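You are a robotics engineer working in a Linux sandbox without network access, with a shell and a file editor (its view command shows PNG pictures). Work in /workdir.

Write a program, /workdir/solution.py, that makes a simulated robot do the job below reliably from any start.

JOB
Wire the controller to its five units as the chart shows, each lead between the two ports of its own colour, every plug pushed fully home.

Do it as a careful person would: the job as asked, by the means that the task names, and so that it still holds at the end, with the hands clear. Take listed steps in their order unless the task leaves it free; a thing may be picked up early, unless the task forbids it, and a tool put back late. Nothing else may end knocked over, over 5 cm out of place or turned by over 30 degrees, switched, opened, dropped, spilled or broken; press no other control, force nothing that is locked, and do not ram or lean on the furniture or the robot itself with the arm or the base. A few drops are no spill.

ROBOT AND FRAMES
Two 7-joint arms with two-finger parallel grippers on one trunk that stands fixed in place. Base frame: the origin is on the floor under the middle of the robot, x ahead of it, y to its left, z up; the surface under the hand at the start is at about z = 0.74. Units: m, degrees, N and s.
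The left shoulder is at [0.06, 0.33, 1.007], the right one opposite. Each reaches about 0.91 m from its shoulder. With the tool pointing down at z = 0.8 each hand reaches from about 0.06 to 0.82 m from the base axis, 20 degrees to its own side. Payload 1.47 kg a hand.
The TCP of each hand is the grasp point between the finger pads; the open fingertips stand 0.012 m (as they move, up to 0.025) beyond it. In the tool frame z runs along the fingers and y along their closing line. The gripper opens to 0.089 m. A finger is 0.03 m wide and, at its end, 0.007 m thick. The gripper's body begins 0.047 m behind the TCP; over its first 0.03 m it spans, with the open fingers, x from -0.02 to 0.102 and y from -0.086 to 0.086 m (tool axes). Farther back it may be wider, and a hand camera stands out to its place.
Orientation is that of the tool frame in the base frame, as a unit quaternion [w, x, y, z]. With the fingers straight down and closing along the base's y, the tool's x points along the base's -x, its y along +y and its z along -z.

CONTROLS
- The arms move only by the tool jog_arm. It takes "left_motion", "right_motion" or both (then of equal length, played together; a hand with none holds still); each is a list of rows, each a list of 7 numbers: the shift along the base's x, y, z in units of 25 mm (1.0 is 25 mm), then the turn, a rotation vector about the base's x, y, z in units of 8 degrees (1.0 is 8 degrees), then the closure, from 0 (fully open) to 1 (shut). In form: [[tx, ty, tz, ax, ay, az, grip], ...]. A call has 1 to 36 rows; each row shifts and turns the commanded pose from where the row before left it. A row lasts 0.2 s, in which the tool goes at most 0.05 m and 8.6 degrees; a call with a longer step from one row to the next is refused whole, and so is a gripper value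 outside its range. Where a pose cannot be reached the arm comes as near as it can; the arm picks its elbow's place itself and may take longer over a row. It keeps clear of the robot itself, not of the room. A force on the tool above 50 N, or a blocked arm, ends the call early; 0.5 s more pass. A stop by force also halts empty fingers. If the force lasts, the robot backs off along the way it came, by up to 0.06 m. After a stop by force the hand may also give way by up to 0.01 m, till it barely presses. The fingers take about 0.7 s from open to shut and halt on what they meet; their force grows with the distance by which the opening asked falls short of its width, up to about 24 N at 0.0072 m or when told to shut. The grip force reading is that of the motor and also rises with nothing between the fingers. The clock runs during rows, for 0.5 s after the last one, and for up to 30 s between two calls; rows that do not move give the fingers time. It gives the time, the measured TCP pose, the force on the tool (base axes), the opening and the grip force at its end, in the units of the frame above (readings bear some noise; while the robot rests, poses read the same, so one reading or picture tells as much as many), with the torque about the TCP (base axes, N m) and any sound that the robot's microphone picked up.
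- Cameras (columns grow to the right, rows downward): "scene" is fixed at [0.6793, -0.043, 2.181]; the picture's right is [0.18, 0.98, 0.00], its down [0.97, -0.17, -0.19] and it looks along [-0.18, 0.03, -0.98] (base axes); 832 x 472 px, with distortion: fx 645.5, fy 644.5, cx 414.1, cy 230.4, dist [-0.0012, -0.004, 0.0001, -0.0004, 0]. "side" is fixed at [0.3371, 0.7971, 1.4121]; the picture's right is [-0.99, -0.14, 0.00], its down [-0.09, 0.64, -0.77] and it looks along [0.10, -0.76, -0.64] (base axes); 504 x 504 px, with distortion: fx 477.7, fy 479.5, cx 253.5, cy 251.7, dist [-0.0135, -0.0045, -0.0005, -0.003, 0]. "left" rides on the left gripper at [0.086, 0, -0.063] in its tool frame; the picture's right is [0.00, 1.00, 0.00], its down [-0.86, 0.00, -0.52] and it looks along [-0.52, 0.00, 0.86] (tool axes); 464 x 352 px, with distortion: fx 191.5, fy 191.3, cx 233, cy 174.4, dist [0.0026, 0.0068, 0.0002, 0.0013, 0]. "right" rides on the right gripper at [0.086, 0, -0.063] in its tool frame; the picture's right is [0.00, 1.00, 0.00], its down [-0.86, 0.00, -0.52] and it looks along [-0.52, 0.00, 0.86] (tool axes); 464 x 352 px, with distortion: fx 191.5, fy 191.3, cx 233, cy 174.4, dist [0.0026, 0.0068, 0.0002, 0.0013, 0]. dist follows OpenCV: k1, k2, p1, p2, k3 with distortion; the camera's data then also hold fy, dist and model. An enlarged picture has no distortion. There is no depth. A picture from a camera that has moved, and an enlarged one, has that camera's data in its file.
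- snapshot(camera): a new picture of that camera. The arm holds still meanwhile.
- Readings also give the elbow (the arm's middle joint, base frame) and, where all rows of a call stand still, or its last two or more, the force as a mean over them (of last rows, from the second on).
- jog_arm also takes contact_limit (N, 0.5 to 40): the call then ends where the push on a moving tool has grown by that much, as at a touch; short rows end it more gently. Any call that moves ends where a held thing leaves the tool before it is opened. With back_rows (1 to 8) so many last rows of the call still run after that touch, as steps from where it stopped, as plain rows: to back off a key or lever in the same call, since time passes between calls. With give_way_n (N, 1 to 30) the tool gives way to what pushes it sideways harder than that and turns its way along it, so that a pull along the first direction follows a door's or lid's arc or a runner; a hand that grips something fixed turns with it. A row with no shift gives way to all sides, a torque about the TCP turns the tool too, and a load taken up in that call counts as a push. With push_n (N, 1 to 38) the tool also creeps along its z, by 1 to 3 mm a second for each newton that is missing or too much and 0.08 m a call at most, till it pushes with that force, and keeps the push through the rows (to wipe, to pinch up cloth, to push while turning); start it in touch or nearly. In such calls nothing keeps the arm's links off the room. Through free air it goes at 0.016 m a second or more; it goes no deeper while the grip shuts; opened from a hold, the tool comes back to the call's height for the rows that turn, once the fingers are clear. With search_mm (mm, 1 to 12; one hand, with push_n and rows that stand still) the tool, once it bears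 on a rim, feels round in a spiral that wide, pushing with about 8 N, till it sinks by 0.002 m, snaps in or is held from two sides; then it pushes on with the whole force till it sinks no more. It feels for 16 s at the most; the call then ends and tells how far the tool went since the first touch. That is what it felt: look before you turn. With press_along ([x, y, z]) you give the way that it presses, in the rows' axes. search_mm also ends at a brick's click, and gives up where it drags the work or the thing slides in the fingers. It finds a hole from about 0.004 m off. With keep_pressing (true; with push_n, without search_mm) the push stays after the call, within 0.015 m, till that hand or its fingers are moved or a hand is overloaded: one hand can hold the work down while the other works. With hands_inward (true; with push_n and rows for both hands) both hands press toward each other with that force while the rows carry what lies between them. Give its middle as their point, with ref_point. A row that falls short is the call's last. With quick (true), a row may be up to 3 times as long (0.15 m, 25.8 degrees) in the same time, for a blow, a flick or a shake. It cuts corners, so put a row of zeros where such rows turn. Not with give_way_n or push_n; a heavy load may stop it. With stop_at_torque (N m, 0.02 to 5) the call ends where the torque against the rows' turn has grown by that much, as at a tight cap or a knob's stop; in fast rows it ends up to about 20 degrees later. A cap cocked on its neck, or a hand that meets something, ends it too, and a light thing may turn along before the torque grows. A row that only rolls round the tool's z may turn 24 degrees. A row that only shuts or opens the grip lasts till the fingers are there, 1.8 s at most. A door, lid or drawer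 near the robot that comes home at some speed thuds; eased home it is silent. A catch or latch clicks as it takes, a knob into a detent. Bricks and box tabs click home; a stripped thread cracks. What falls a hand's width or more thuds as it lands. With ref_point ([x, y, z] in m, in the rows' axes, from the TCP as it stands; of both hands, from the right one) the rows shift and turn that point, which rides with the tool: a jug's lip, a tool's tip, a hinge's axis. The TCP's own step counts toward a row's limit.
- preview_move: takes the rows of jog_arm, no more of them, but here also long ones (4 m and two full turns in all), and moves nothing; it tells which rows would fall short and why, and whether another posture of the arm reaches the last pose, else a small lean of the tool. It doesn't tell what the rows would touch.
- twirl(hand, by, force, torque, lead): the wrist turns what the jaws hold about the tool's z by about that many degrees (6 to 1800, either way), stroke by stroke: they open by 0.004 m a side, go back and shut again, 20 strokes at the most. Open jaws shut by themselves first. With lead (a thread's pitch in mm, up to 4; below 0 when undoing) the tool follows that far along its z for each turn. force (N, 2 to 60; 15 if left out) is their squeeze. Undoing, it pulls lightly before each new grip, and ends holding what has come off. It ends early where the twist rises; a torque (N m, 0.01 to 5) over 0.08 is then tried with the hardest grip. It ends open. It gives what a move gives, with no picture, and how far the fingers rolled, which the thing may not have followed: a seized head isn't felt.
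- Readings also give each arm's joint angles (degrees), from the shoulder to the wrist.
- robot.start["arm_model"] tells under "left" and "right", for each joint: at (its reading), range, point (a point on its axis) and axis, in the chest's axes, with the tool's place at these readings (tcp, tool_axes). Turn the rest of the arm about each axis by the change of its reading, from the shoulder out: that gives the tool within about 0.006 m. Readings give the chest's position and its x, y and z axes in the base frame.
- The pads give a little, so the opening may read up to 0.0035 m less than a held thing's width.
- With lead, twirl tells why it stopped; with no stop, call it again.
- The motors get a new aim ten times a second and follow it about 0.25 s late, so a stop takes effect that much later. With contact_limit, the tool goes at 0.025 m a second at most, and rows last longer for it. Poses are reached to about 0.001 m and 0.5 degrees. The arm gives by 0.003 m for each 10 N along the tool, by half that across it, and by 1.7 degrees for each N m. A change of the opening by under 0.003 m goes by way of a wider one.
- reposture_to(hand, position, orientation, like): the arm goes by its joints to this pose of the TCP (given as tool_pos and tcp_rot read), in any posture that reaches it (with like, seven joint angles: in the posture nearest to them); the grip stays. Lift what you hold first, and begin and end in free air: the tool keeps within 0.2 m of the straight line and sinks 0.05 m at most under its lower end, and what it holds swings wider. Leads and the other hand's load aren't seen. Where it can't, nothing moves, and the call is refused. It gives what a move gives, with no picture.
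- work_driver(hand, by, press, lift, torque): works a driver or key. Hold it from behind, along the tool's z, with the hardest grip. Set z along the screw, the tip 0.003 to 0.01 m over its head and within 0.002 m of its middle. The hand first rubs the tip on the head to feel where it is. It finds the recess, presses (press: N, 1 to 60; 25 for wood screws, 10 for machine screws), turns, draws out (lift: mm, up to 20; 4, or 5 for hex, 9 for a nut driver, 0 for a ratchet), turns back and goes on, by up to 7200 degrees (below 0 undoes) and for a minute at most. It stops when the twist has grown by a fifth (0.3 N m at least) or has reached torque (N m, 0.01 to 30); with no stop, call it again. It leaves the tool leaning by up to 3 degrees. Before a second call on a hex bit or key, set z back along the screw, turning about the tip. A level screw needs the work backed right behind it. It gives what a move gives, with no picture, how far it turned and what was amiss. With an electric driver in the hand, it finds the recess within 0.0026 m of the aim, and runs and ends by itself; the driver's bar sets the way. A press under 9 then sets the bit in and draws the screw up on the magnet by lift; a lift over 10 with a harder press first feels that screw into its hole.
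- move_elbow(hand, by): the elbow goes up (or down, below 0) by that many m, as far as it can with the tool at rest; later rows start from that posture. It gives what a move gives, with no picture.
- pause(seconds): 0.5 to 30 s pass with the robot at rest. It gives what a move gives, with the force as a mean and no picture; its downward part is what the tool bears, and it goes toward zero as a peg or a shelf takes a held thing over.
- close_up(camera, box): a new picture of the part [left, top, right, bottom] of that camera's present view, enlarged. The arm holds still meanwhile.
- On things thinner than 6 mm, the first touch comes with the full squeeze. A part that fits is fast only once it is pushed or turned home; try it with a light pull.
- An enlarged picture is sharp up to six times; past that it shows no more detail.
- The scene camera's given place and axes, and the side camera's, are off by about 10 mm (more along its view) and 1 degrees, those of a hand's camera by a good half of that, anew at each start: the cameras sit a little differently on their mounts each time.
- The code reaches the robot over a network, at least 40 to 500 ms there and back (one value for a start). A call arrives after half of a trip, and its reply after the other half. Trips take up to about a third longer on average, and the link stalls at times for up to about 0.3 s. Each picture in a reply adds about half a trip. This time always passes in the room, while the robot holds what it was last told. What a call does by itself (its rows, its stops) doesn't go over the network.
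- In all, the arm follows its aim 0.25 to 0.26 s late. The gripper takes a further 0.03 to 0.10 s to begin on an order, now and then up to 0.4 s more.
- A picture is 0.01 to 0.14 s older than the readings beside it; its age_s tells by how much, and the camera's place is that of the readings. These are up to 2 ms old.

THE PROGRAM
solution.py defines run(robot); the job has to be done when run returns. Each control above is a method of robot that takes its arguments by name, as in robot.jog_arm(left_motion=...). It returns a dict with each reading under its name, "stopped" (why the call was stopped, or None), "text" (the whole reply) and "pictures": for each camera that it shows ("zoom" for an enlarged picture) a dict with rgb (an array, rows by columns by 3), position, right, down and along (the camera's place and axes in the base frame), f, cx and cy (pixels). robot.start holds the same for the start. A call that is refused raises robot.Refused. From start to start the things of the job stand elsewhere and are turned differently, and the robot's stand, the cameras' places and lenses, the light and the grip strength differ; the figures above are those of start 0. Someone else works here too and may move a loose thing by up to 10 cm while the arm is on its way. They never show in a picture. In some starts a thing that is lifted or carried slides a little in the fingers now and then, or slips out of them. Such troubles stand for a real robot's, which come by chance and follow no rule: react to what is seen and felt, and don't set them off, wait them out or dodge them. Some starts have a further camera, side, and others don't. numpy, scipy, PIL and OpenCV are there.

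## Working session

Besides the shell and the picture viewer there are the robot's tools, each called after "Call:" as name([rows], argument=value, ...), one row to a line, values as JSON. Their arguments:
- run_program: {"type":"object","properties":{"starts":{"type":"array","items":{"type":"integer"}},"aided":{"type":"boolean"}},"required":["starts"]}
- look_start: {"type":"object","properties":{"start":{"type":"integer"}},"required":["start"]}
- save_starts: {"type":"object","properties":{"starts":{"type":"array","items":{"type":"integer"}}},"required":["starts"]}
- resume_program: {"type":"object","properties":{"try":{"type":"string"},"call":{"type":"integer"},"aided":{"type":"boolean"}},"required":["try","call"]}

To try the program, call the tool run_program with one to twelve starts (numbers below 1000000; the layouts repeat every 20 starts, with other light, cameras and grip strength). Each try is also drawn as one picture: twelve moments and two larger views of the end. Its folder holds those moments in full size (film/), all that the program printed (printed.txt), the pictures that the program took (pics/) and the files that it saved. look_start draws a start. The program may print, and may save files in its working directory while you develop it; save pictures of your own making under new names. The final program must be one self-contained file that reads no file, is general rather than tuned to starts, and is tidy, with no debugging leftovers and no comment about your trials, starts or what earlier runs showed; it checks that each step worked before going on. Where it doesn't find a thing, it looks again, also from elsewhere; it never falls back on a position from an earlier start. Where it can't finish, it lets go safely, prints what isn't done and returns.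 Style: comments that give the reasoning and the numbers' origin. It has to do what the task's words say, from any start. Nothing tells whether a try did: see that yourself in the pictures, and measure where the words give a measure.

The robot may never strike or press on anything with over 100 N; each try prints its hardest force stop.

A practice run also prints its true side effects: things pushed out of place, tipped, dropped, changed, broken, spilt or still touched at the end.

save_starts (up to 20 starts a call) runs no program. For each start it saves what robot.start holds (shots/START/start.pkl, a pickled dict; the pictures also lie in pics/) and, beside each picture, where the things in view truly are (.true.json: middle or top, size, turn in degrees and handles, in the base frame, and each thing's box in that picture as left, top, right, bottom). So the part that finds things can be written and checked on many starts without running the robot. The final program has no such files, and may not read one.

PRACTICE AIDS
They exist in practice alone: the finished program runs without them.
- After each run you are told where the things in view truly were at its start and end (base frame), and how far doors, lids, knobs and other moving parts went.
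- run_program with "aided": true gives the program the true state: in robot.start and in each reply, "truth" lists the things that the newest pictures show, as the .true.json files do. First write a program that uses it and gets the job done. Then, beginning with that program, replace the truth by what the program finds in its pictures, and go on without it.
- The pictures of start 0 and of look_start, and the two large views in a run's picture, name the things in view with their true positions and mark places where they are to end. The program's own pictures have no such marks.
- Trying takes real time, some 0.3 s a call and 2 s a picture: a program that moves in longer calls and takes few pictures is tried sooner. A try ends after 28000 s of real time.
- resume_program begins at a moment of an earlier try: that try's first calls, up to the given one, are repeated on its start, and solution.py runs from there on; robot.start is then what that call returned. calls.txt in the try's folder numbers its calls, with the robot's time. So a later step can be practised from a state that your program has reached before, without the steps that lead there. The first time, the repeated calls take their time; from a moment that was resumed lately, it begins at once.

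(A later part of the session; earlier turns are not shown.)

```bash
cd /workdir && wc -l src/* work/dev.py work/e9.py && cat src/p0_head.py src/p1_view.py src/p2_hand.py
```

```text
   78 src/p0_head.py
   56 src/p1_view.py
  146 src/p2_hand.py
  237 src/p3_ports.py
  250 src/p4_leads.py
  182 src/p5_plan.py
  208 src/p6_job.py
   57 work/dev.py
   28 work/e9.py
 1242 total
import functools
import heapq
import itertools
import math
from dataclasses import dataclass, field

import cv2
import numpy as np
from scipy import ndimage
from scipy.optimize import least_squares
from scipy.spatial import cKDTree
from scipy.spatial.transform import Rotation

# Lengths are in metres, angles in degrees, forces in newtons, all in the base frame.
# A heading is an angle about the vertical; 0 points away from the robot.

TABLE = 0.740                    # height of the bench, as the task gives it
UP = np.array([0.0, 0.0, 1.0])

# Every port is a hole in the middle of a coloured field on an upright face. These sizes
# were triangulated with the hand cameras.
PORT_Z = TABLE + 0.042
FIELD_W, FIELD_H = 0.034, 0.0256
PORT_PITCH = 0.048               # between neighbouring ports of the controller


@dataclass(frozen=True)
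class Kind:
    """What tells the parts of one colour from the others."""
    width: float                 # of the plug's body
    height: float
    tip: float                   # length of the metal part that enters the port
    chroma: tuple                # (log R/G, log B/G) of plug and cable, less the bench's
    contrast: tuple              # log RGB of the port's field, less the white round it


KINDS = {
    'red': Kind(0.016, 0.016, 0.030, (1.00, 0.05), (-0.21, -1.38, -1.60)),
    'blue': Kind(0.013, 0.013, 0.014, (-0.53, 0.73), (-1.35, -0.87, -0.28)),
    'yellow': Kind(0.016, 0.014, 0.013, (0.15, -1.04), (-0.02, -0.23, -1.75)),
    'green': Kind(0.013, 0.013, 0.0095, (-0.80, -0.36), (-1.28, -0.53, -1.12)),
    'grey': Kind(0.017, 0.012, 0.009, (-0.09, 0.19), (-0.42, -0.40, -0.38)),
}
BODY = 0.036                     # length of every plug's body
BOOT = 0.010                     # the black cone between body and cable


class Trouble(Exception):
    """A step that did not work and that the step itself cannot mend."""


def ahead(heading):
    """Level unit vector along a heading."""
    return np.array([math.cos(math.radians(heading)), math.sin(math.radians(heading)), 0.0])


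def leftward(heading):
    return ahead(heading + 90)


def heading_of(vector):
    return math.degrees(math.atan2(vector[1], vector[0]))


def wrap(angle):
    return (angle + 180) % 360 - 180


def at_height(point, z):
    return np.array([point[0], point[1], z])


def tool_axes(heading=0.0, pitch=0.0, roll=0.0):
    """Fingers down and closing across the heading; a positive pitch swings them forward."""
    turn = Rotation.from_euler('ZYX', [heading, -pitch, roll], degrees=True)
    return turn.as_matrix() @ np.diag([-1.0, 1.0, -1.0])


# ---------------------------------------------------------------------------- pictures

def camera_pose(picture):
    axes = np.array([picture['right'], picture['down'], picture['along']], float).T
    return np.array(picture['position'], float), axes


class View:
    """A picture from a hand camera, with the true place of that camera."""

    def __init__(self, picture, side, mount_error):
        self.side = side
        self.f = picture['f']
        self.centre = np.array([picture['cx'], picture['cy']], float)
        # In logarithms the light's strength and tint become offsets that subtract out.
        self.log = np.log(picture['rgb'].astype(np.float32) + 4)
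        self.size = np.array(self.log.shape[1::-1])
        self.given = camera_pose(picture)
        self.correct(mount_error)

    def correct(self, mount_error):
        """Applies the shift and the turn (camera axes) by which the camera sits off its mount."""
        position, axes = self.given
        self.position = position + axes @ mount_error[:3]
        self.axes = axes @ Rotation.from_rotvec(mount_error[3:]).as_matrix()

    def project(self, points):
        local = (np.asarray(points) - self.position) @ self.axes
        return local[..., :2] / np.maximum(local[..., 2:], 1e-3) * self.f + self.centre

    def meet(self, pixels, z):
        """Where the rays through these pixels reach a height."""
        slope = (np.asarray(pixels, float) - self.centre) / self.f
        rays = np.concatenate([slope, np.ones_like(slope[..., :1])], -1) @ self.axes.T
        return self.position + rays * (z - self.position[2]) / np.minimum(rays[..., 2:], -1e-3)

    def shows(self, points, margin=2):
        pixels = self.project(points)
        return np.all((pixels >= margin) & (pixels <= self.size - 1 - margin), -1)

    def lattice(self):
        """Pixels spread evenly over the picture."""
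        return np.array(list(itertools.product(*[np.linspace(2, n - 3, 40) for n in self.size])))

    def sample(self, image, points):
        return sample(image, self.project(points))


def sample(image, pixels):
    """Values of an image at (column, row) pairs; nan outside it."""
    where = [pixels[..., 1], pixels[..., 0]]
    if image.ndim == 2:
        return ndimage.map_coordinates(image, where, order=1, cval=np.nan)
    return np.stack([sample(image[..., k], pixels) for k in range(image.shape[2])], -1)


# ---------------------------------------------------------------------------- the hands

OPENING = 0.089                  # of the gripper, at closure 0
ROW_SHIFT, ROW_TURN = 0.025, 8.0  # the units of a row
FAST, GENTLE, CREEP = 0.04, 0.018, 0.004   # metres per row of 0.2 s


class Hand:
    """One arm with its gripper and its camera. Both hands share one dict of readings."""

    def __init__(self, robot, side, readings):
        self.robot, self.side, self.readings = robot, side, readings
        self.sign = 1 if side == 'left' else -1
        self.closure = 0.0
        self.mount_error = np.zeros(6)
        self.lens = robot.start['pictures'][side]
        position, axes = camera_pose(self.lens)
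        self.mount = self.axes.T @ (position - self.position), self.axes.T @ axes
        self.shoulder = np.array([0.06, self.sign * 0.33, 1.007])
        self.home = np.array([0.38, self.sign * 0.48, 1.06]), tool_axes()

    def read(self, name):
        return np.array(self.readings[f'{self.side}_{name}'], float)

    @property
    def position(self):
        return self.read('tool_pos')

    @property
    def axes(self):
        return Rotation.from_quat(np.roll(self.read('tcp_rot'), -1)).as_matrix()

    @property
    def width(self):
        return float(self.read('width'))

    def call(self, control, **arguments):
        reply = getattr(self.robot, control)(**arguments)
        self.readings.update(reply)
        return reply

    def jog(self, rows, **options):
        return self.call('jog_arm', **{f'{self.side}_motion': rows}, **options)

    def rows_to(self, position, axes, step):
        """Equal rows from the measured pose to another one."""
        shift = position - self.position
        turn = Rotation.from_matrix(axes @ self.axes.T).as_rotvec(degrees=True)
        count = math.ceil(max(np.linalg.norm(shift) / step, np.linalg.norm(turn) / 7.5, 1))
        row = [*(shift / ROW_SHIFT / count), *(turn / ROW_TURN / count), self.closure]
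        return [[float(value) for value in row]] * count

    def rest(self, count=1):
        return [[0.0] * 6 + [float(self.closure)]] * count

    def miss(self, position, axes):
        """Distance and angle between the measured pose and another one."""
        turn = Rotation.from_matrix(axes @ self.axes.T).magnitude()
        return np.linalg.norm(position - self.position), math.degrees(turn)

    def move(self, position, axes=None, step=FAST, **options):
        """Goes straight to a pose and tells whether it got there."""
        axes = self.axes if axes is None else axes
        rows = self.rows_to(position, axes, step) + self.rest()
        while len(rows) > 36:    # the most that one call takes
            if self.jog(rows[:34], **options)['stopped']:
                return False
            left = self.rows_to(position, axes, step) + self.rest()
            if len(left) >= len(rows):
                return False
            rows = left
        stopped = self.jog(rows, **options)['stopped']
        distance, angle = self.miss(position, axes)
        # A fast move lands up to 8 mm off.
        return not stopped and distance < 0.012 and angle < 3

    def travel(self, position, axes, step=FAST):
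        """A move through free air. An elbow that has drifted low shortens the reach."""
        distance, angle = self.miss(position, axes)
        if distance < 0.012 and angle < 3:
            return
        for _ in range(2):
            if self.move(position, axes, step):
                return
            if self.readings['stopped']:
                raise Trouble(f'the {self.side} hand was stopped: {self.readings["stopped"]}')
            self.raise_elbow()
        raise Trouble(f'the {self.side} hand cannot get to {position.round(2)}')

    def raise_elbow(self):
        try:
            self.call('move_elbow', hand=self.side, by=0.2)
        except self.robot.Refused:
            pass                 # it is as high as it goes

    def settle(self, position, axes):
        """Small moves land much closer than large ones, so a few take out what is left."""
        for _ in range(4):
            distance, angle = self.miss(position, axes)
            if distance < 0.0004 and angle < 0.5:
                break
            self.move(position, axes, CREEP)

    def park(self):
        """Up and out to its own side, clear of the work and of the other arm."""
        if self.position[2] < 0.84:
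            self.move(at_height(self.position, 0.87))
        self.travel(*self.home)

    def reaches(self, point):
        """With the fingers down, the arm model gives 0.70 m from the shoulder at the most."""
        return np.linalg.norm((point - self.shoulder)[:2]) < 0.685 and self.sign * point[1] > -0.12

    def nearest_heading(self, point, heading):
        """The wrist's last joint ends 40 degrees inward of the line from the shoulder."""
        outward = heading_of(point - self.shoulder)
        turn = wrap(self.sign * (heading - outward) - 55) + 55
        return outward + self.sign * float(np.clip(turn, -33, 140))

    def open_to(self, width):
        self.closure = 1 - width / OPENING
        self.jog(self.rest())

    def face(self, target, distance, heading, elevation, pitch, roll=0.0):
        """Takes the camera to a given distance from a target, which it sees from above."""
        axes = tool_axes(heading, pitch, roll)
        rise = math.radians(elevation)
        camera = target + distance * (UP * math.sin(rise) - ahead(heading) * math.cos(rise))
        return self.move(camera - axes @ self.mount[0], axes)

    def look(self, points, margin=6):
        """An enlarged picture of the part of the view that holds these points."""
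        camera = self.position + self.axes @ self.mount[0]
        local = (np.reshape(points, (-1, 3)) - camera) @ (self.axes @ self.mount[1])
        pixels = local[:, :2] / np.maximum(local[:, 2:], 1e-3) * self.lens['f']
        pixels += [self.lens['cx'], self.lens['cy']]
        frame = np.array(self.lens['rgb'].shape[1::-1])
        low, high = pixels.min(0) - margin, pixels.max(0) + margin
        # The box keeps the picture's shape; beyond six times there is no more detail.
        size = frame * np.clip(((high - low) / frame).max(), 1 / 6, 1)
        corner = np.clip((low + high - size) / 2, 0, frame - size)
        box = [int(value) for value in (*corner, *(corner + size))]
        picture = self.robot.close_up(camera=self.side, box=box)['pictures']['zoom']
        return View(picture, self.side, self.mount_error)
```

```bash
cd /workdir && cat src/p3_ports.py
```

```text
# ---------------------------------------------------------------------------- the ports

@dataclass(eq=False)
class Port:
    colour: str
    centre: np.ndarray
    heading: float               # the way a plug goes in
    sightings: list = field(default_factory=list)   # (view, its four corners in that view)

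    def spot(self, across, up=0.0):
        """Points on the port's face."""
        across, up = np.asarray(across, float), np.asarray(up, float)
        return self.centre + across[..., None] * leftward(self.heading) + up[..., None] * UP

    def corners(self):
        return self.spot(np.array([-1, 1, 1, -1]) * FIELD_W / 2,
                         np.array([-1, -1, 1, 1]) * FIELD_H / 2)


def find_fields(view, colour, centres, heading):
    """Ports of one colour among a grid of possible centres, as (score, port), best first.

    A port shows its colour 3 mm inside each edge of its field and white 3 mm outside.
    The score is the worst of eight such comparisons; 1 is the contrast expected."""
    expected = np.array(KINDS[colour].contrast, np.float32)
    origin = Port(colour, np.zeros(3), heading)
    score = np.full(centres.shape[:2], np.inf)
    for a, b, along in itertools.product((-1, 1), (-1, 1), (False, True)):
        edge = (a * FIELD_W / 2, b * 0.007) if along else (a * 0.011, b * FIELD_H / 2)
        step = origin.spot(a * 0.003 * along, b * 0.003 * (not along))
        middle = centres + origin.spot(*edge)
        change = view.sample(view.log, middle - step) - view.sample(view.log, middle + step)
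        amount = change @ expected / (expected @ expected)
        astray = np.linalg.norm(change - amount[..., None] * expected, axis=-1)
        match = np.minimum(amount, 2.4 - amount) - 1.5 * astray / np.linalg.norm(expected)
        score = np.minimum(score, np.nan_to_num(match, nan=-1))
    peaks = (score == ndimage.maximum_filter(score, 15)) & (score > 0.35)
    found = [(s, Port(colour, c, heading)) for s, c in zip(score[peaks], centres[peaks])]
    return sorted(found, key=lambda item: -item[0])


def port_grid(origin, heading, depths, acrosses):
    return (at_height(origin, PORT_Z) + depths[:, None, None] * ahead(heading)
            + acrosses[None, :, None] * leftward(heading))


def find_controller(view):
    """The controller's ports: fields of different colours side by side, left one first.

    Grey is too faint to be sought over the whole bench, so it is left out here."""
    grid = port_grid(view.position, 0, np.arange(0.15, 0.45, 0.002), np.arange(-0.35, 0.35, 0.002))
    ports = [port for colour in KINDS if colour != 'grey'
             for _, port in find_fields(view, colour, grid, 0)[:3]]
    for row in itertools.combinations(sorted(ports, key=lambda port: -port.centre[1]), 4):
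        steps = -np.diff([port.centre for port in row], axis=0)
        if (len({port.colour for port in row}) == 4 and np.all(abs(steps[:, 0]) < 0.015)
                and np.all(abs(steps[:, 1] - PORT_PITCH) < 0.008)):
            for port in row:
                port.heading = heading_of(steps.sum(0)) - 90
            return list(row)
    return None


def fit_edges(view, colour, corners, reach):
    """Moves the four sides of a field's outline onto the edges within reach (pixels)."""
    expected = np.array(KINDS[colour].contrast, np.float32)
    offsets = np.arange(-reach - 1.5, reach + 1.6, 0.25)
    lines = []
    for start, end in zip(corners, np.roll(corners, -1, 0)):
        normal = np.array([end[1] - start[1], start[0] - end[0]]) / np.linalg.norm(end - start)
        normal *= np.sign(normal @ (start - corners.mean(0)))
        stations = start + np.linspace(0.15, 0.85, 15)[:, None] * (end - start)
        profiles = sample(view.log, stations[:, None] + offsets[:, None] * normal)
        if np.isnan(profiles).any():
            return None
        # Going outward the picture turns white; the edge is where it does so fastest.
        rise = ndimage.gaussian_filter1d(np.exp(profiles) @ -expected, 4, order=1, mode='nearest')
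        weight = np.maximum(rise - 0.5 * rise.max(1, keepdims=True), 0) + 1e-9
        points = stations + (weight @ offsets / weight.sum(1))[:, None] * normal
        vx, vy, x, y = cv2.fitLine(points.astype(np.float32), cv2.DIST_L1, 0, 0.01, 0.01).ravel()
        lines.append(np.array([vy, -vx, vx * y - vy * x], float))
        if np.median(abs(points @ lines[-1][:2] + lines[-1][2])) > 0.5:
            return None
    meets = np.array([np.cross(lines[k - 1], lines[k]) for k in range(4)])
    return meets[:, :2] / meets[:, 2:]


def sight(view, port):
    """Finds a roughly known port in a view and notes the corners of its field."""
    near = np.arange(-0.022, 0.0221, 0.001)
    found = find_fields(view, port.colour, port_grid(port.centre, port.heading, near, near),
                        port.heading)
    if not found:
        return False
    corners = view.project(found[0][1].corners())
    pixels_per_mm = np.linalg.norm(corners[1] - corners[2]) / FIELD_H / 1000
    for reach in (2.5 * pixels_per_mm, 2.5):
        corners = fit_edges(view, port.colour, corners, reach)
        if corners is None:
            return False
    port.sightings.append((view, corners))
    return True


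def adjust(ports, hands):
    """Fits the ports' places, and the mounts of these hands' cameras, to all sightings.

    The arms' readings are true to 0.1 mm, so views from differently turned hands agree
    only with the right mounts. Returns the typical error that is left, in pixels."""
    ports = [port for port in ports if port.sightings]
    views = {view for port in ports for view, _ in port.sightings}

    def errors(values):
        mounts, places = np.split(values, [6 * len(hands)])
        for hand, mount in zip(hands, mounts.reshape(-1, 6)):
            hand.mount_error = mount.copy()
            for view in views:
                if view.side == hand.side:
                    view.correct(mount)
        misses = [mounts * 10]   # a weak pull toward the given mounts
        for port, (x, y, heading) in zip(ports, places.reshape(-1, 3)):
            port.centre, port.heading = np.array([x, y, PORT_Z]), math.degrees(heading)
            misses += [(view.project(port.corners()) - seen).ravel() for view, seen in port.sightings]
        return np.concatenate(misses)

    guess = [hand.mount_error for hand in hands]
    guess += [[*port.centre[:2], math.radians(port.heading)] for port in ports]
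    values = np.concatenate(guess)
    for loss in ('linear', 'soft_l1'):
        values = least_squares(errors, values, loss=loss, f_scale=0.4, x_scale=1e-3).x
    return float(np.median(abs(errors(values))))


# Views of the controller that calibrate a camera, each as the camera's distance, heading
# and elevation and the tool's pitch and roll. The turns are large because a shift of the
# camera on its mount shows only when the hand turns. Headings are those of the left hand,
# whose wrist turns far to the left and little to the right; the right one mirrors them.
CALIBRATION_VIEWS = [(0.24, 0, 55, 2, 0), (0.25, -22, 45, 15, 12), (0.27, 0, 33, 28, 0),
                     (0.21, 0, 48, 34, -12), (0.24, 38, 45, 15, 0), (0.24, 15, 52, 6, -18)]


class Rig:
    """The row of boxes: where it stands and where its ten ports are."""

    def __init__(self):
        self.origin, self.heading = None, 0.0    # middle of the controller's face
        self.ports = []

    def point(self, left, depth, z=TABLE):
        """The place so far to the left of the controller's middle and so far in front of it."""
        left, depth = np.asarray(left, float)[..., None], np.asarray(depth, float)[..., None]
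        return at_height(self.origin, z) + left * leftward(self.heading) - depth * ahead(self.heading)

    def left(self, points):
        return (points - self.origin) @ leftward(self.heading)

    def depth(self, points):
        return (self.origin - points) @ ahead(self.heading)

    def pair(self, colour):
        """The ports of one colour, left one first."""
        return sorted((port for port in self.ports if port.colour == colour),
                      key=lambda port: -self.left(port.centre))

    def controller_ports(self):
        return [port for port in self.ports if abs(self.left(port.centre)) < 2.6 * PORT_PITCH]

    def align(self, row):
        """The controller's ports lie on one face, and their line gives its heading best."""
        centres = np.array([port.centre for port in row])
        slope = np.polyfit(centres[:, 1], centres[:, 0], 1)[0]
        self.origin, self.heading = centres.mean(0), -math.degrees(math.atan(slope))
        for port in row:
            port.heading = self.heading

    def locate(self, hand):
        for y, pitch in ((0.0, 20), (0.12, 20), (-0.12, 20), (0.0, 12), (0.0, 28)):
            hand.move(np.array([0.42, y, 0.98]), tool_axes(0, pitch))
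            strip = [[x, y + side, PORT_Z] for x in (0.58, 0.70) for side in (-0.24, 0.24)]
            self.ports = find_controller(hand.look(strip)) or []
            if self.ports:
                return self.align(self.ports)
        raise Trouble('the controller was not found')

    def calibrate(self, hand):
        row = self.controller_ports()
        for further in (0.0, 0.03, -0.02):
            for distance, heading, elevation, pitch, roll in CALIBRATION_VIEWS:
                hand.face(self.origin, distance + further, self.heading + hand.sign * heading,
                          elevation, pitch, hand.sign * roll)
                view = hand.look([port.corners() for port in row], margin=12)
                for port in row:
                    sight(view, port)
            views = {view for port in row for view, _ in port.sightings if view.side == hand.side}
            if len(views) >= 5 and adjust(row, [hand]) < 0.4:
                return self.align(row)
        raise Trouble(f'the {hand.side} camera could not be calibrated')

    def discover(self, hand, elevation):
        """Looks along the faces on this hand's side and adds the ports that are new."""
        for left in hand.sign * np.array([0.14, 0.34]):
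            hand.face(self.point(left, 0, PORT_Z), 0.27, self.heading, elevation, 60 - elevation)
            view = hand.look(self.point(left + np.array([-0.15, 0.15]), 0, PORT_Z))
            grid = port_grid(self.point(left, 0), self.heading,
                             np.arange(-0.03, 0.03, 0.001), np.arange(-0.16, 0.16, 0.001))
            found = [item for colour in KINDS for item in find_fields(view, colour, grid, self.heading)]
            for _, port in sorted(found, key=lambda item: -item[0]):
                apart = all(np.linalg.norm(port.centre - known.centre) > 0.03 for known in self.ports)
                if apart and len(self.pair(port.colour)) < 2 and sight(view, port):
                    self.ports.append(port)

    def inspect(self, hand, port):
        """Measures a port from close by, with the hand turned as it will be for plugging in."""
        for distance, elevation in ((0.20, 50), (0.22, 44), (0.24, 55)):
            hand.face(port.centre, distance, self.heading, elevation, 0)
            if sight(hand.look(port.corners(), margin=10), port):
                return
        raise Trouble(f'a {port.colour} port could not be measured')

    def survey(self, hands):
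        for elevation in (42, 34, 50):
            for hand in hands:
                if self.origin is None:
                    self.locate(hand)
                if not hand.mount_error.any():
                    self.calibrate(hand)
                self.discover(hand, elevation)
                for port in sorted(self.ports, key=lambda port: -hand.sign * port.centre[1]):
                    if len(port.sightings) == 1:
                        self.inspect(hand, port)
                hand.park()
            if len(self.ports) == 2 * len(KINDS):
                break
        adjust(self.ports, hands)
        self.align(self.controller_ports())
```

```bash
cd /workdir && cat src/p4_leads.py
```

```text
# ---------------------------------------------------------------------------- the leads

LEAD_Z = TABLE + 0.006           # between the middle of a lying cable and that of a plug
CABLE = 0.41                     # from boot to boot
CABLE_WIDTH = 0.004


def ramp(values, zero, one):
    return np.clip((values - zero) / (one - zero), 0, 1)


def disc(radius):
    return cv2.getStructuringElement(cv2.MORPH_ELLIPSE, (2 * round(radius) + 1,) * 2)


class Colours:
    """How much each pixel of a view looks like each lead, a boot or the bench (0 to 1)."""

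    def __init__(self, view, bench):
        """bench: the log RGB of the bare bench in this view, which stands for the light."""
        self.view, self.bench = view, bench
        log = cv2.GaussianBlur(view.log, (0, 0), 0.7) - bench
        chroma = log[..., [0, 2]] - log[..., 1:2]
        brightness = log.mean(-1)
        millimetre = view.f * 0.001 / (view.position[2] - TABLE)
        tint = np.linalg.norm(chroma, axis=-1)
        self.score = {'boot': ramp(brightness, -0.55, -1.0) * ramp(tint, 0.6, 0.4),
                      'bench': ramp(brightness, -0.9, -0.6) * ramp(tint, 0.13, 0.07)}
        amounts = {}
        for colour, kind in KINDS.items():
            x, y = np.array(kind.chroma) / math.hypot(*kind.chroma)
            amounts[colour] = chroma @ np.float32([x, y])
            astray = abs(chroma @ np.float32([-y, x]))
            # A gleam or a blurred thin cable keeps about half of the full colour.
            self.score[colour] = ramp(amounts[colour] - astray, 0.17, 0.45)
            if colour == 'grey':
                self.score[colour] = ramp(amounts[colour] - 0.5 * astray, 0.03, 0.11)
        # Grey is only a faint blue. It must be neither a blue thing's fringe, nor black,
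        # nor the floor, which is as wide as it likes while a plug is 17 mm at the most.
        blue = cv2.dilate(ramp(amounts['blue'], 0.27, 0.38), disc(2))
        window = np.ones((round(15 * millimetre) * 2 + 1,) * 2, np.uint8)
        narrow = [cv2.morphologyEx(image, cv2.MORPH_TOPHAT, window)
                  for image in (amounts['grey'], brightness)]
        self.score['grey'] *= ((1 - blue) * ramp(brightness, -0.8, -0.5)
                               * np.maximum(ramp(narrow[0], 0.04, 0.10), ramp(narrow[1], 0.2, 0.4)))

    def at(self, colour, points, unseen=0.0):
        return np.nan_to_num(self.view.sample(self.score[colour], points), nan=unseen)

    def enlarged(self, view):
        """The colours of a close-up from the same place, which has an exposure of its own."""
        pixels = view.lattice()
        change = sample(view.log, pixels) - self.view.sample(self.view.log, view.meet(pixels, TABLE))
        return Colours(view, self.bench + np.nanmedian(change, 0))


def read_colours(view, rig):
    """Takes the light from the bench itself, of which the leads hide only a small part."""
    pixels = view.lattice()
    points = view.meet(pixels, TABLE)
    bare = (abs(rig.depth(points) - 0.17) < 0.15) & (abs(rig.left(points)) < 0.6)
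    values = sample(view.log, pixels[bare] if bare.sum() > 50 else pixels)
    return Colours(view, np.median(values, 0))


@dataclass(eq=False)
class Plug:
    centre: np.ndarray           # of its body
    heading: float
    port: Port = None            # the port that it sits in

    def along(self, distance):
        return self.centre + np.asarray(distance, float)[..., None] * ahead(self.heading)


def seated(port):
    """The plug that would sit home in a port."""
    return Plug(port.centre - BODY / 2 * ahead(port.heading), port.heading, port)


def level_grid(centre, xs, ys):
    return centre + np.stack(np.broadcast_arrays(xs[:, None], ys[None, :], 0.0), -1)


def match_plug(colours, colour, near, reach):
    """The best fitting plug within reach of a point, as (score, plug).

    Seen from any side, a body's outline is even about its middle. So the picture is laid
    onto the level of that middle and compared, at every heading, with a body that has a
    boot behind it and bench around it. A plug in plain sight scores about 1.7."""
    kind = KINDS[colour]
    size = round(reach * 1000) + 36
    steps = np.arange(-size, size + 1) / 1000
    grid = level_grid(at_height(near, TABLE + kind.height / 2), steps, steps)
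    images = [np.float32(colours.at(name, grid)) for name in (colour, 'boot', 'bench')]
    # The metal tip cannot be told from a grey body, so there it counts as a part of it.
    front = BODY / 2 + (kind.tip if colour == 'grey' else 0)
    offsets = level_grid(0, *[np.arange(-36, 37) / 1000] * 2)
    headings, fits = np.arange(0, 360, 5), []
    for heading in headings:
        a, b = offsets @ ahead(heading), abs(offsets @ leftward(heading))
        outside = np.maximum(np.maximum(a - front, -BODY / 2 - a), b - kind.width / 2)
        body = ramp(outside, 0.001, -0.003)
        rim = ramp(abs(outside - 0.005), 0.004, 0.001)
        boot = ramp(np.hypot(a + BODY / 2 + 0.004, b), 0.005, 0.002)
        shapes = (body / body.sum() - rim / rim.sum(), 0.5 * boot / boot.sum(), 0.4 * rim / rim.sum())
        fits.append(sum(cv2.matchTemplate(image, np.float32(shape), cv2.TM_CCORR)
                        for image, shape in zip(images, shapes)))
    fits = np.array(fits)
    k, i, j = np.unravel_index(fits.argmax(), fits.shape)
    # The mean of all fits that are nearly as good is finer than the grid.
    turns, xs, ys = np.meshgrid(wrap(headings - headings[k]), steps[36:-36], steps[36:-36],
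                                indexing='ij')
    weight = np.maximum(fits - fits.max() + 0.06, 0) * (abs(turns) < 30)
    weight *= np.hypot(xs - steps[36 + i], ys - steps[36 + j]) < 0.008
    turn, x, y = (np.average(values, weights=weight) for values in (turns, xs, ys))
    return float(fits.max()), Plug(grid[size, size] + [x, y, 0], wrap(headings[k] + turn))


def find_plugs(colours, colour, rig):
    """All that looks like a loose plug of one colour in a view, as (score, plug)."""
    grid = rig.point(np.arange(-0.66, 0.66, 0.002)[:, None], np.arange(-0.2, 0.35, 0.002), LEAD_Z)
    paint = colours.at(colour, grid)
    beside_rig = abs(rig.left(grid)) > max(abs(rig.left(port.centre)) for port in rig.ports) + 0.05
    paint *= (rig.depth(grid) > 0.003) | beside_rig
    # Only a body fills most of a 14 mm disc; a cable fills half of it at the most.
    filled = cv2.filter2D(paint, -1, disc(3) / disc(3).sum())
    blobs, count = ndimage.label(filled > 0.68)
    spots = [grid[blobs == k + 1] for k in range(count)]
    spots = sorted((spot for spot in spots if len(spot) < 500), key=len)[-5:]
    return [match_plug(colours, colour, spot.mean(0), 0.016) for spot in spots]


def trace_cable(colours, colour, first, second):
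    """The smooth line of a cable's length from one plug's boot to the other's that keeps
    best to its colour. The best few hundred lines are grown together, step by step."""
    step = 0.008
    turns = np.radians([0, 3, -3, 7, -7, 12, -12, 19, -19, 28, -28])
    start, goal = (plug.along(-BODY / 2 - BOOT) for plug in (first, second))
    view = colours.view
    score = cv2.GaussianBlur(colours.score[colour], (0, 0), 1.0)
    points, angles = start[None], np.radians([first.heading + 180])
    costs, history, best = np.zeros(1), [], (np.inf, None, None)
    for count in range(1, round(1.12 * CABLE / step)):
        parents = np.repeat(np.arange(len(points)), len(turns))
        turn = np.tile(turns, len(points))
        angles = angles[parents] + turn
        strides = step * np.stack([np.cos(angles), np.sin(angles), 0 * angles], -1)
        points = points[parents] + strides
        # From a port the cable comes down to the bench within about 0.13 m.
        points[:, 2] = LEAD_Z + max(
            (plug.centre[2] - LEAD_Z) * (1 + math.cos(math.pi * min(max(run, 0) / 0.13, 1))) / 2
            for plug, run in ((first, count * step), (second, CABLE - count * step)))
        seen = np.nan_to_num(view.sample(score, np.array([points, points - strides / 2])), nan=0.4)
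        costs = costs[parents] + 1 - seen.mean(0) + 1.2 * turn ** 2
        gaps = np.linalg.norm((points - goal)[:, :2], axis=1)
        ranks = costs + 300 * np.maximum(gaps - (1.1 * CABLE - count * step), 0)
        order = np.argsort(ranks)
        cells = np.round(np.c_[points[order, :2] / 0.003, angles[order] / 0.15])
        keep = order[np.sort(np.unique(cells, axis=0, return_index=True)[1])[:400]]
        points, angles, costs = points[keep], angles[keep], costs[keep]
        history.append((points, parents[keep]))
        totals = (costs + 400 * gaps[keep] + 40 * abs(count * step - CABLE)
                  + 3 * (1 - np.cos(angles - math.radians(second.heading))))
        if totals.min() < best[0]:
            best = totals.min(), count, totals.argmin()
    line, index = [], best[2]
    for points, parents in history[best[1] - 1::-1]:
        line.append(points[index])
        index = parents[index]
    return np.array([start, *line[:0:-1], goal])


def resample(line, spacing=0.002):
    run = np.r_[0, np.cumsum(np.linalg.norm(np.diff(line, axis=0), axis=1))]
    stations = np.linspace(0, run[-1], round(run[-1] / spacing) + 2)
    return np.stack([np.interp(stations, run, column) for column in line.T], -1)


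class Lead:
    """Two plugs and a cable, as one line of points from tip to tip with a radius each."""

    def __init__(self, colour, plugs, cable):
        self.colour, self.plugs = colour, plugs
        kind = KINDS[colour]
        stations = np.arange(-BODY / 2 - BOOT, BODY / 2 + kind.tip, 0.002)
        radii = np.where(abs(stations) <= BODY / 2, kind.width / 2, 0.004)
        cable = resample(cable)
        self.line = np.vstack([plugs[0].along(stations)[::-1], cable, plugs[1].along(stations)])
        self.radius = np.r_[radii[::-1], np.full(len(cable), CABLE_WIDTH / 2), radii]
        self.is_cable = self.radius == CABLE_WIDTH / 2
        self.covers = {}         # colour of a lead that lies on this one -> how it winds

    @property
    def wired(self):
        return all(plug.port for plug in self.plugs)

    def clearance(self, points):
        """Level distance of each point from this lead's surface, and the nearest station."""
        distance, station = cKDTree(self.line[:, :2]).query(points[..., :2])
        return distance - self.radius[station], station

    def tangents(self):
        tangents = np.gradient(ndimage.gaussian_filter1d(self.line[:, :2], 2, axis=0), axis=0)
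        return tangents / np.linalg.norm(tangents, axis=1, keepdims=True)


def contacts(first, second):
    """The stretches where two leads cross or touch, as pairs of arrays of stations."""
    gap, nearest = second.clearance(first.line)
    stretches, count = ndimage.label(gap - first.radius < 0.003)
    found = [np.flatnonzero(stretches == k + 1) for k in range(count)]
    return [(own, np.arange(nearest[own].min(), nearest[own].max() + 1)) for own in found]


def least_width(colours, lead, stations):
    """How much of a cable's width shows where it shows least, round about these stations."""
    stations = np.arange(max(stations[0] - 5, 0), min(stations[-1] + 6, len(lead.line)))
    # The boot is black, and its end is known only to some millimetres.
    stations = stations[ndimage.binary_erosion(lead.is_cable, iterations=2)[stations]]
    if not len(stations):
        return np.inf
    normals = lead.tangents()[stations] @ np.array([[0, 1, 0], [-1, 0, 0]])
    offsets = np.arange(-0.007, 0.007, 0.00025)
    points = lead.line[stations, None] + offsets[:, None] * normals[:, None]
    return colours.at(lead.colour, points, unseen=1).sum(1).min() * 0.00025 / CABLE_WIDTH


def winding(lower, upper, stations):
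    """+1 or -1 where the lower lead passes under the upper one, 0 where it turns back."""
    ends = lower.line[[max(stations[0] - 1, 0), min(stations[-1] + 1, len(lower.line) - 1)]]
    nearest = upper.clearance(ends)[1]
    away, tangents = (ends - upper.line[nearest])[:, :2], upper.tangents()[nearest]
    sides = np.sign(tangents[:, 0] * away[:, 1] - tangents[:, 1] * away[:, 0])
    return round((sides[1] - sides[0]) / 2)


def lower_one(colours, leads, stretches):
    """Which of two leads in contact lies beneath (0 or 1), or None if they only touch."""
    widths = [least_width(colours, *pair) for pair in zip(leads, stretches)]
    if min(widths) < 0.45:
        return int(np.argmin(widths))
    for k in (0, 1):
        # A cable that shows in full where it passes a plug lies on that plug.
        gap, nearest = leads[k].clearance(leads[1 - k].line[stretches[1 - k]])
        if np.any((gap < 0.001) & ~leads[k].is_cable[nearest]):
            return k
    return None
```

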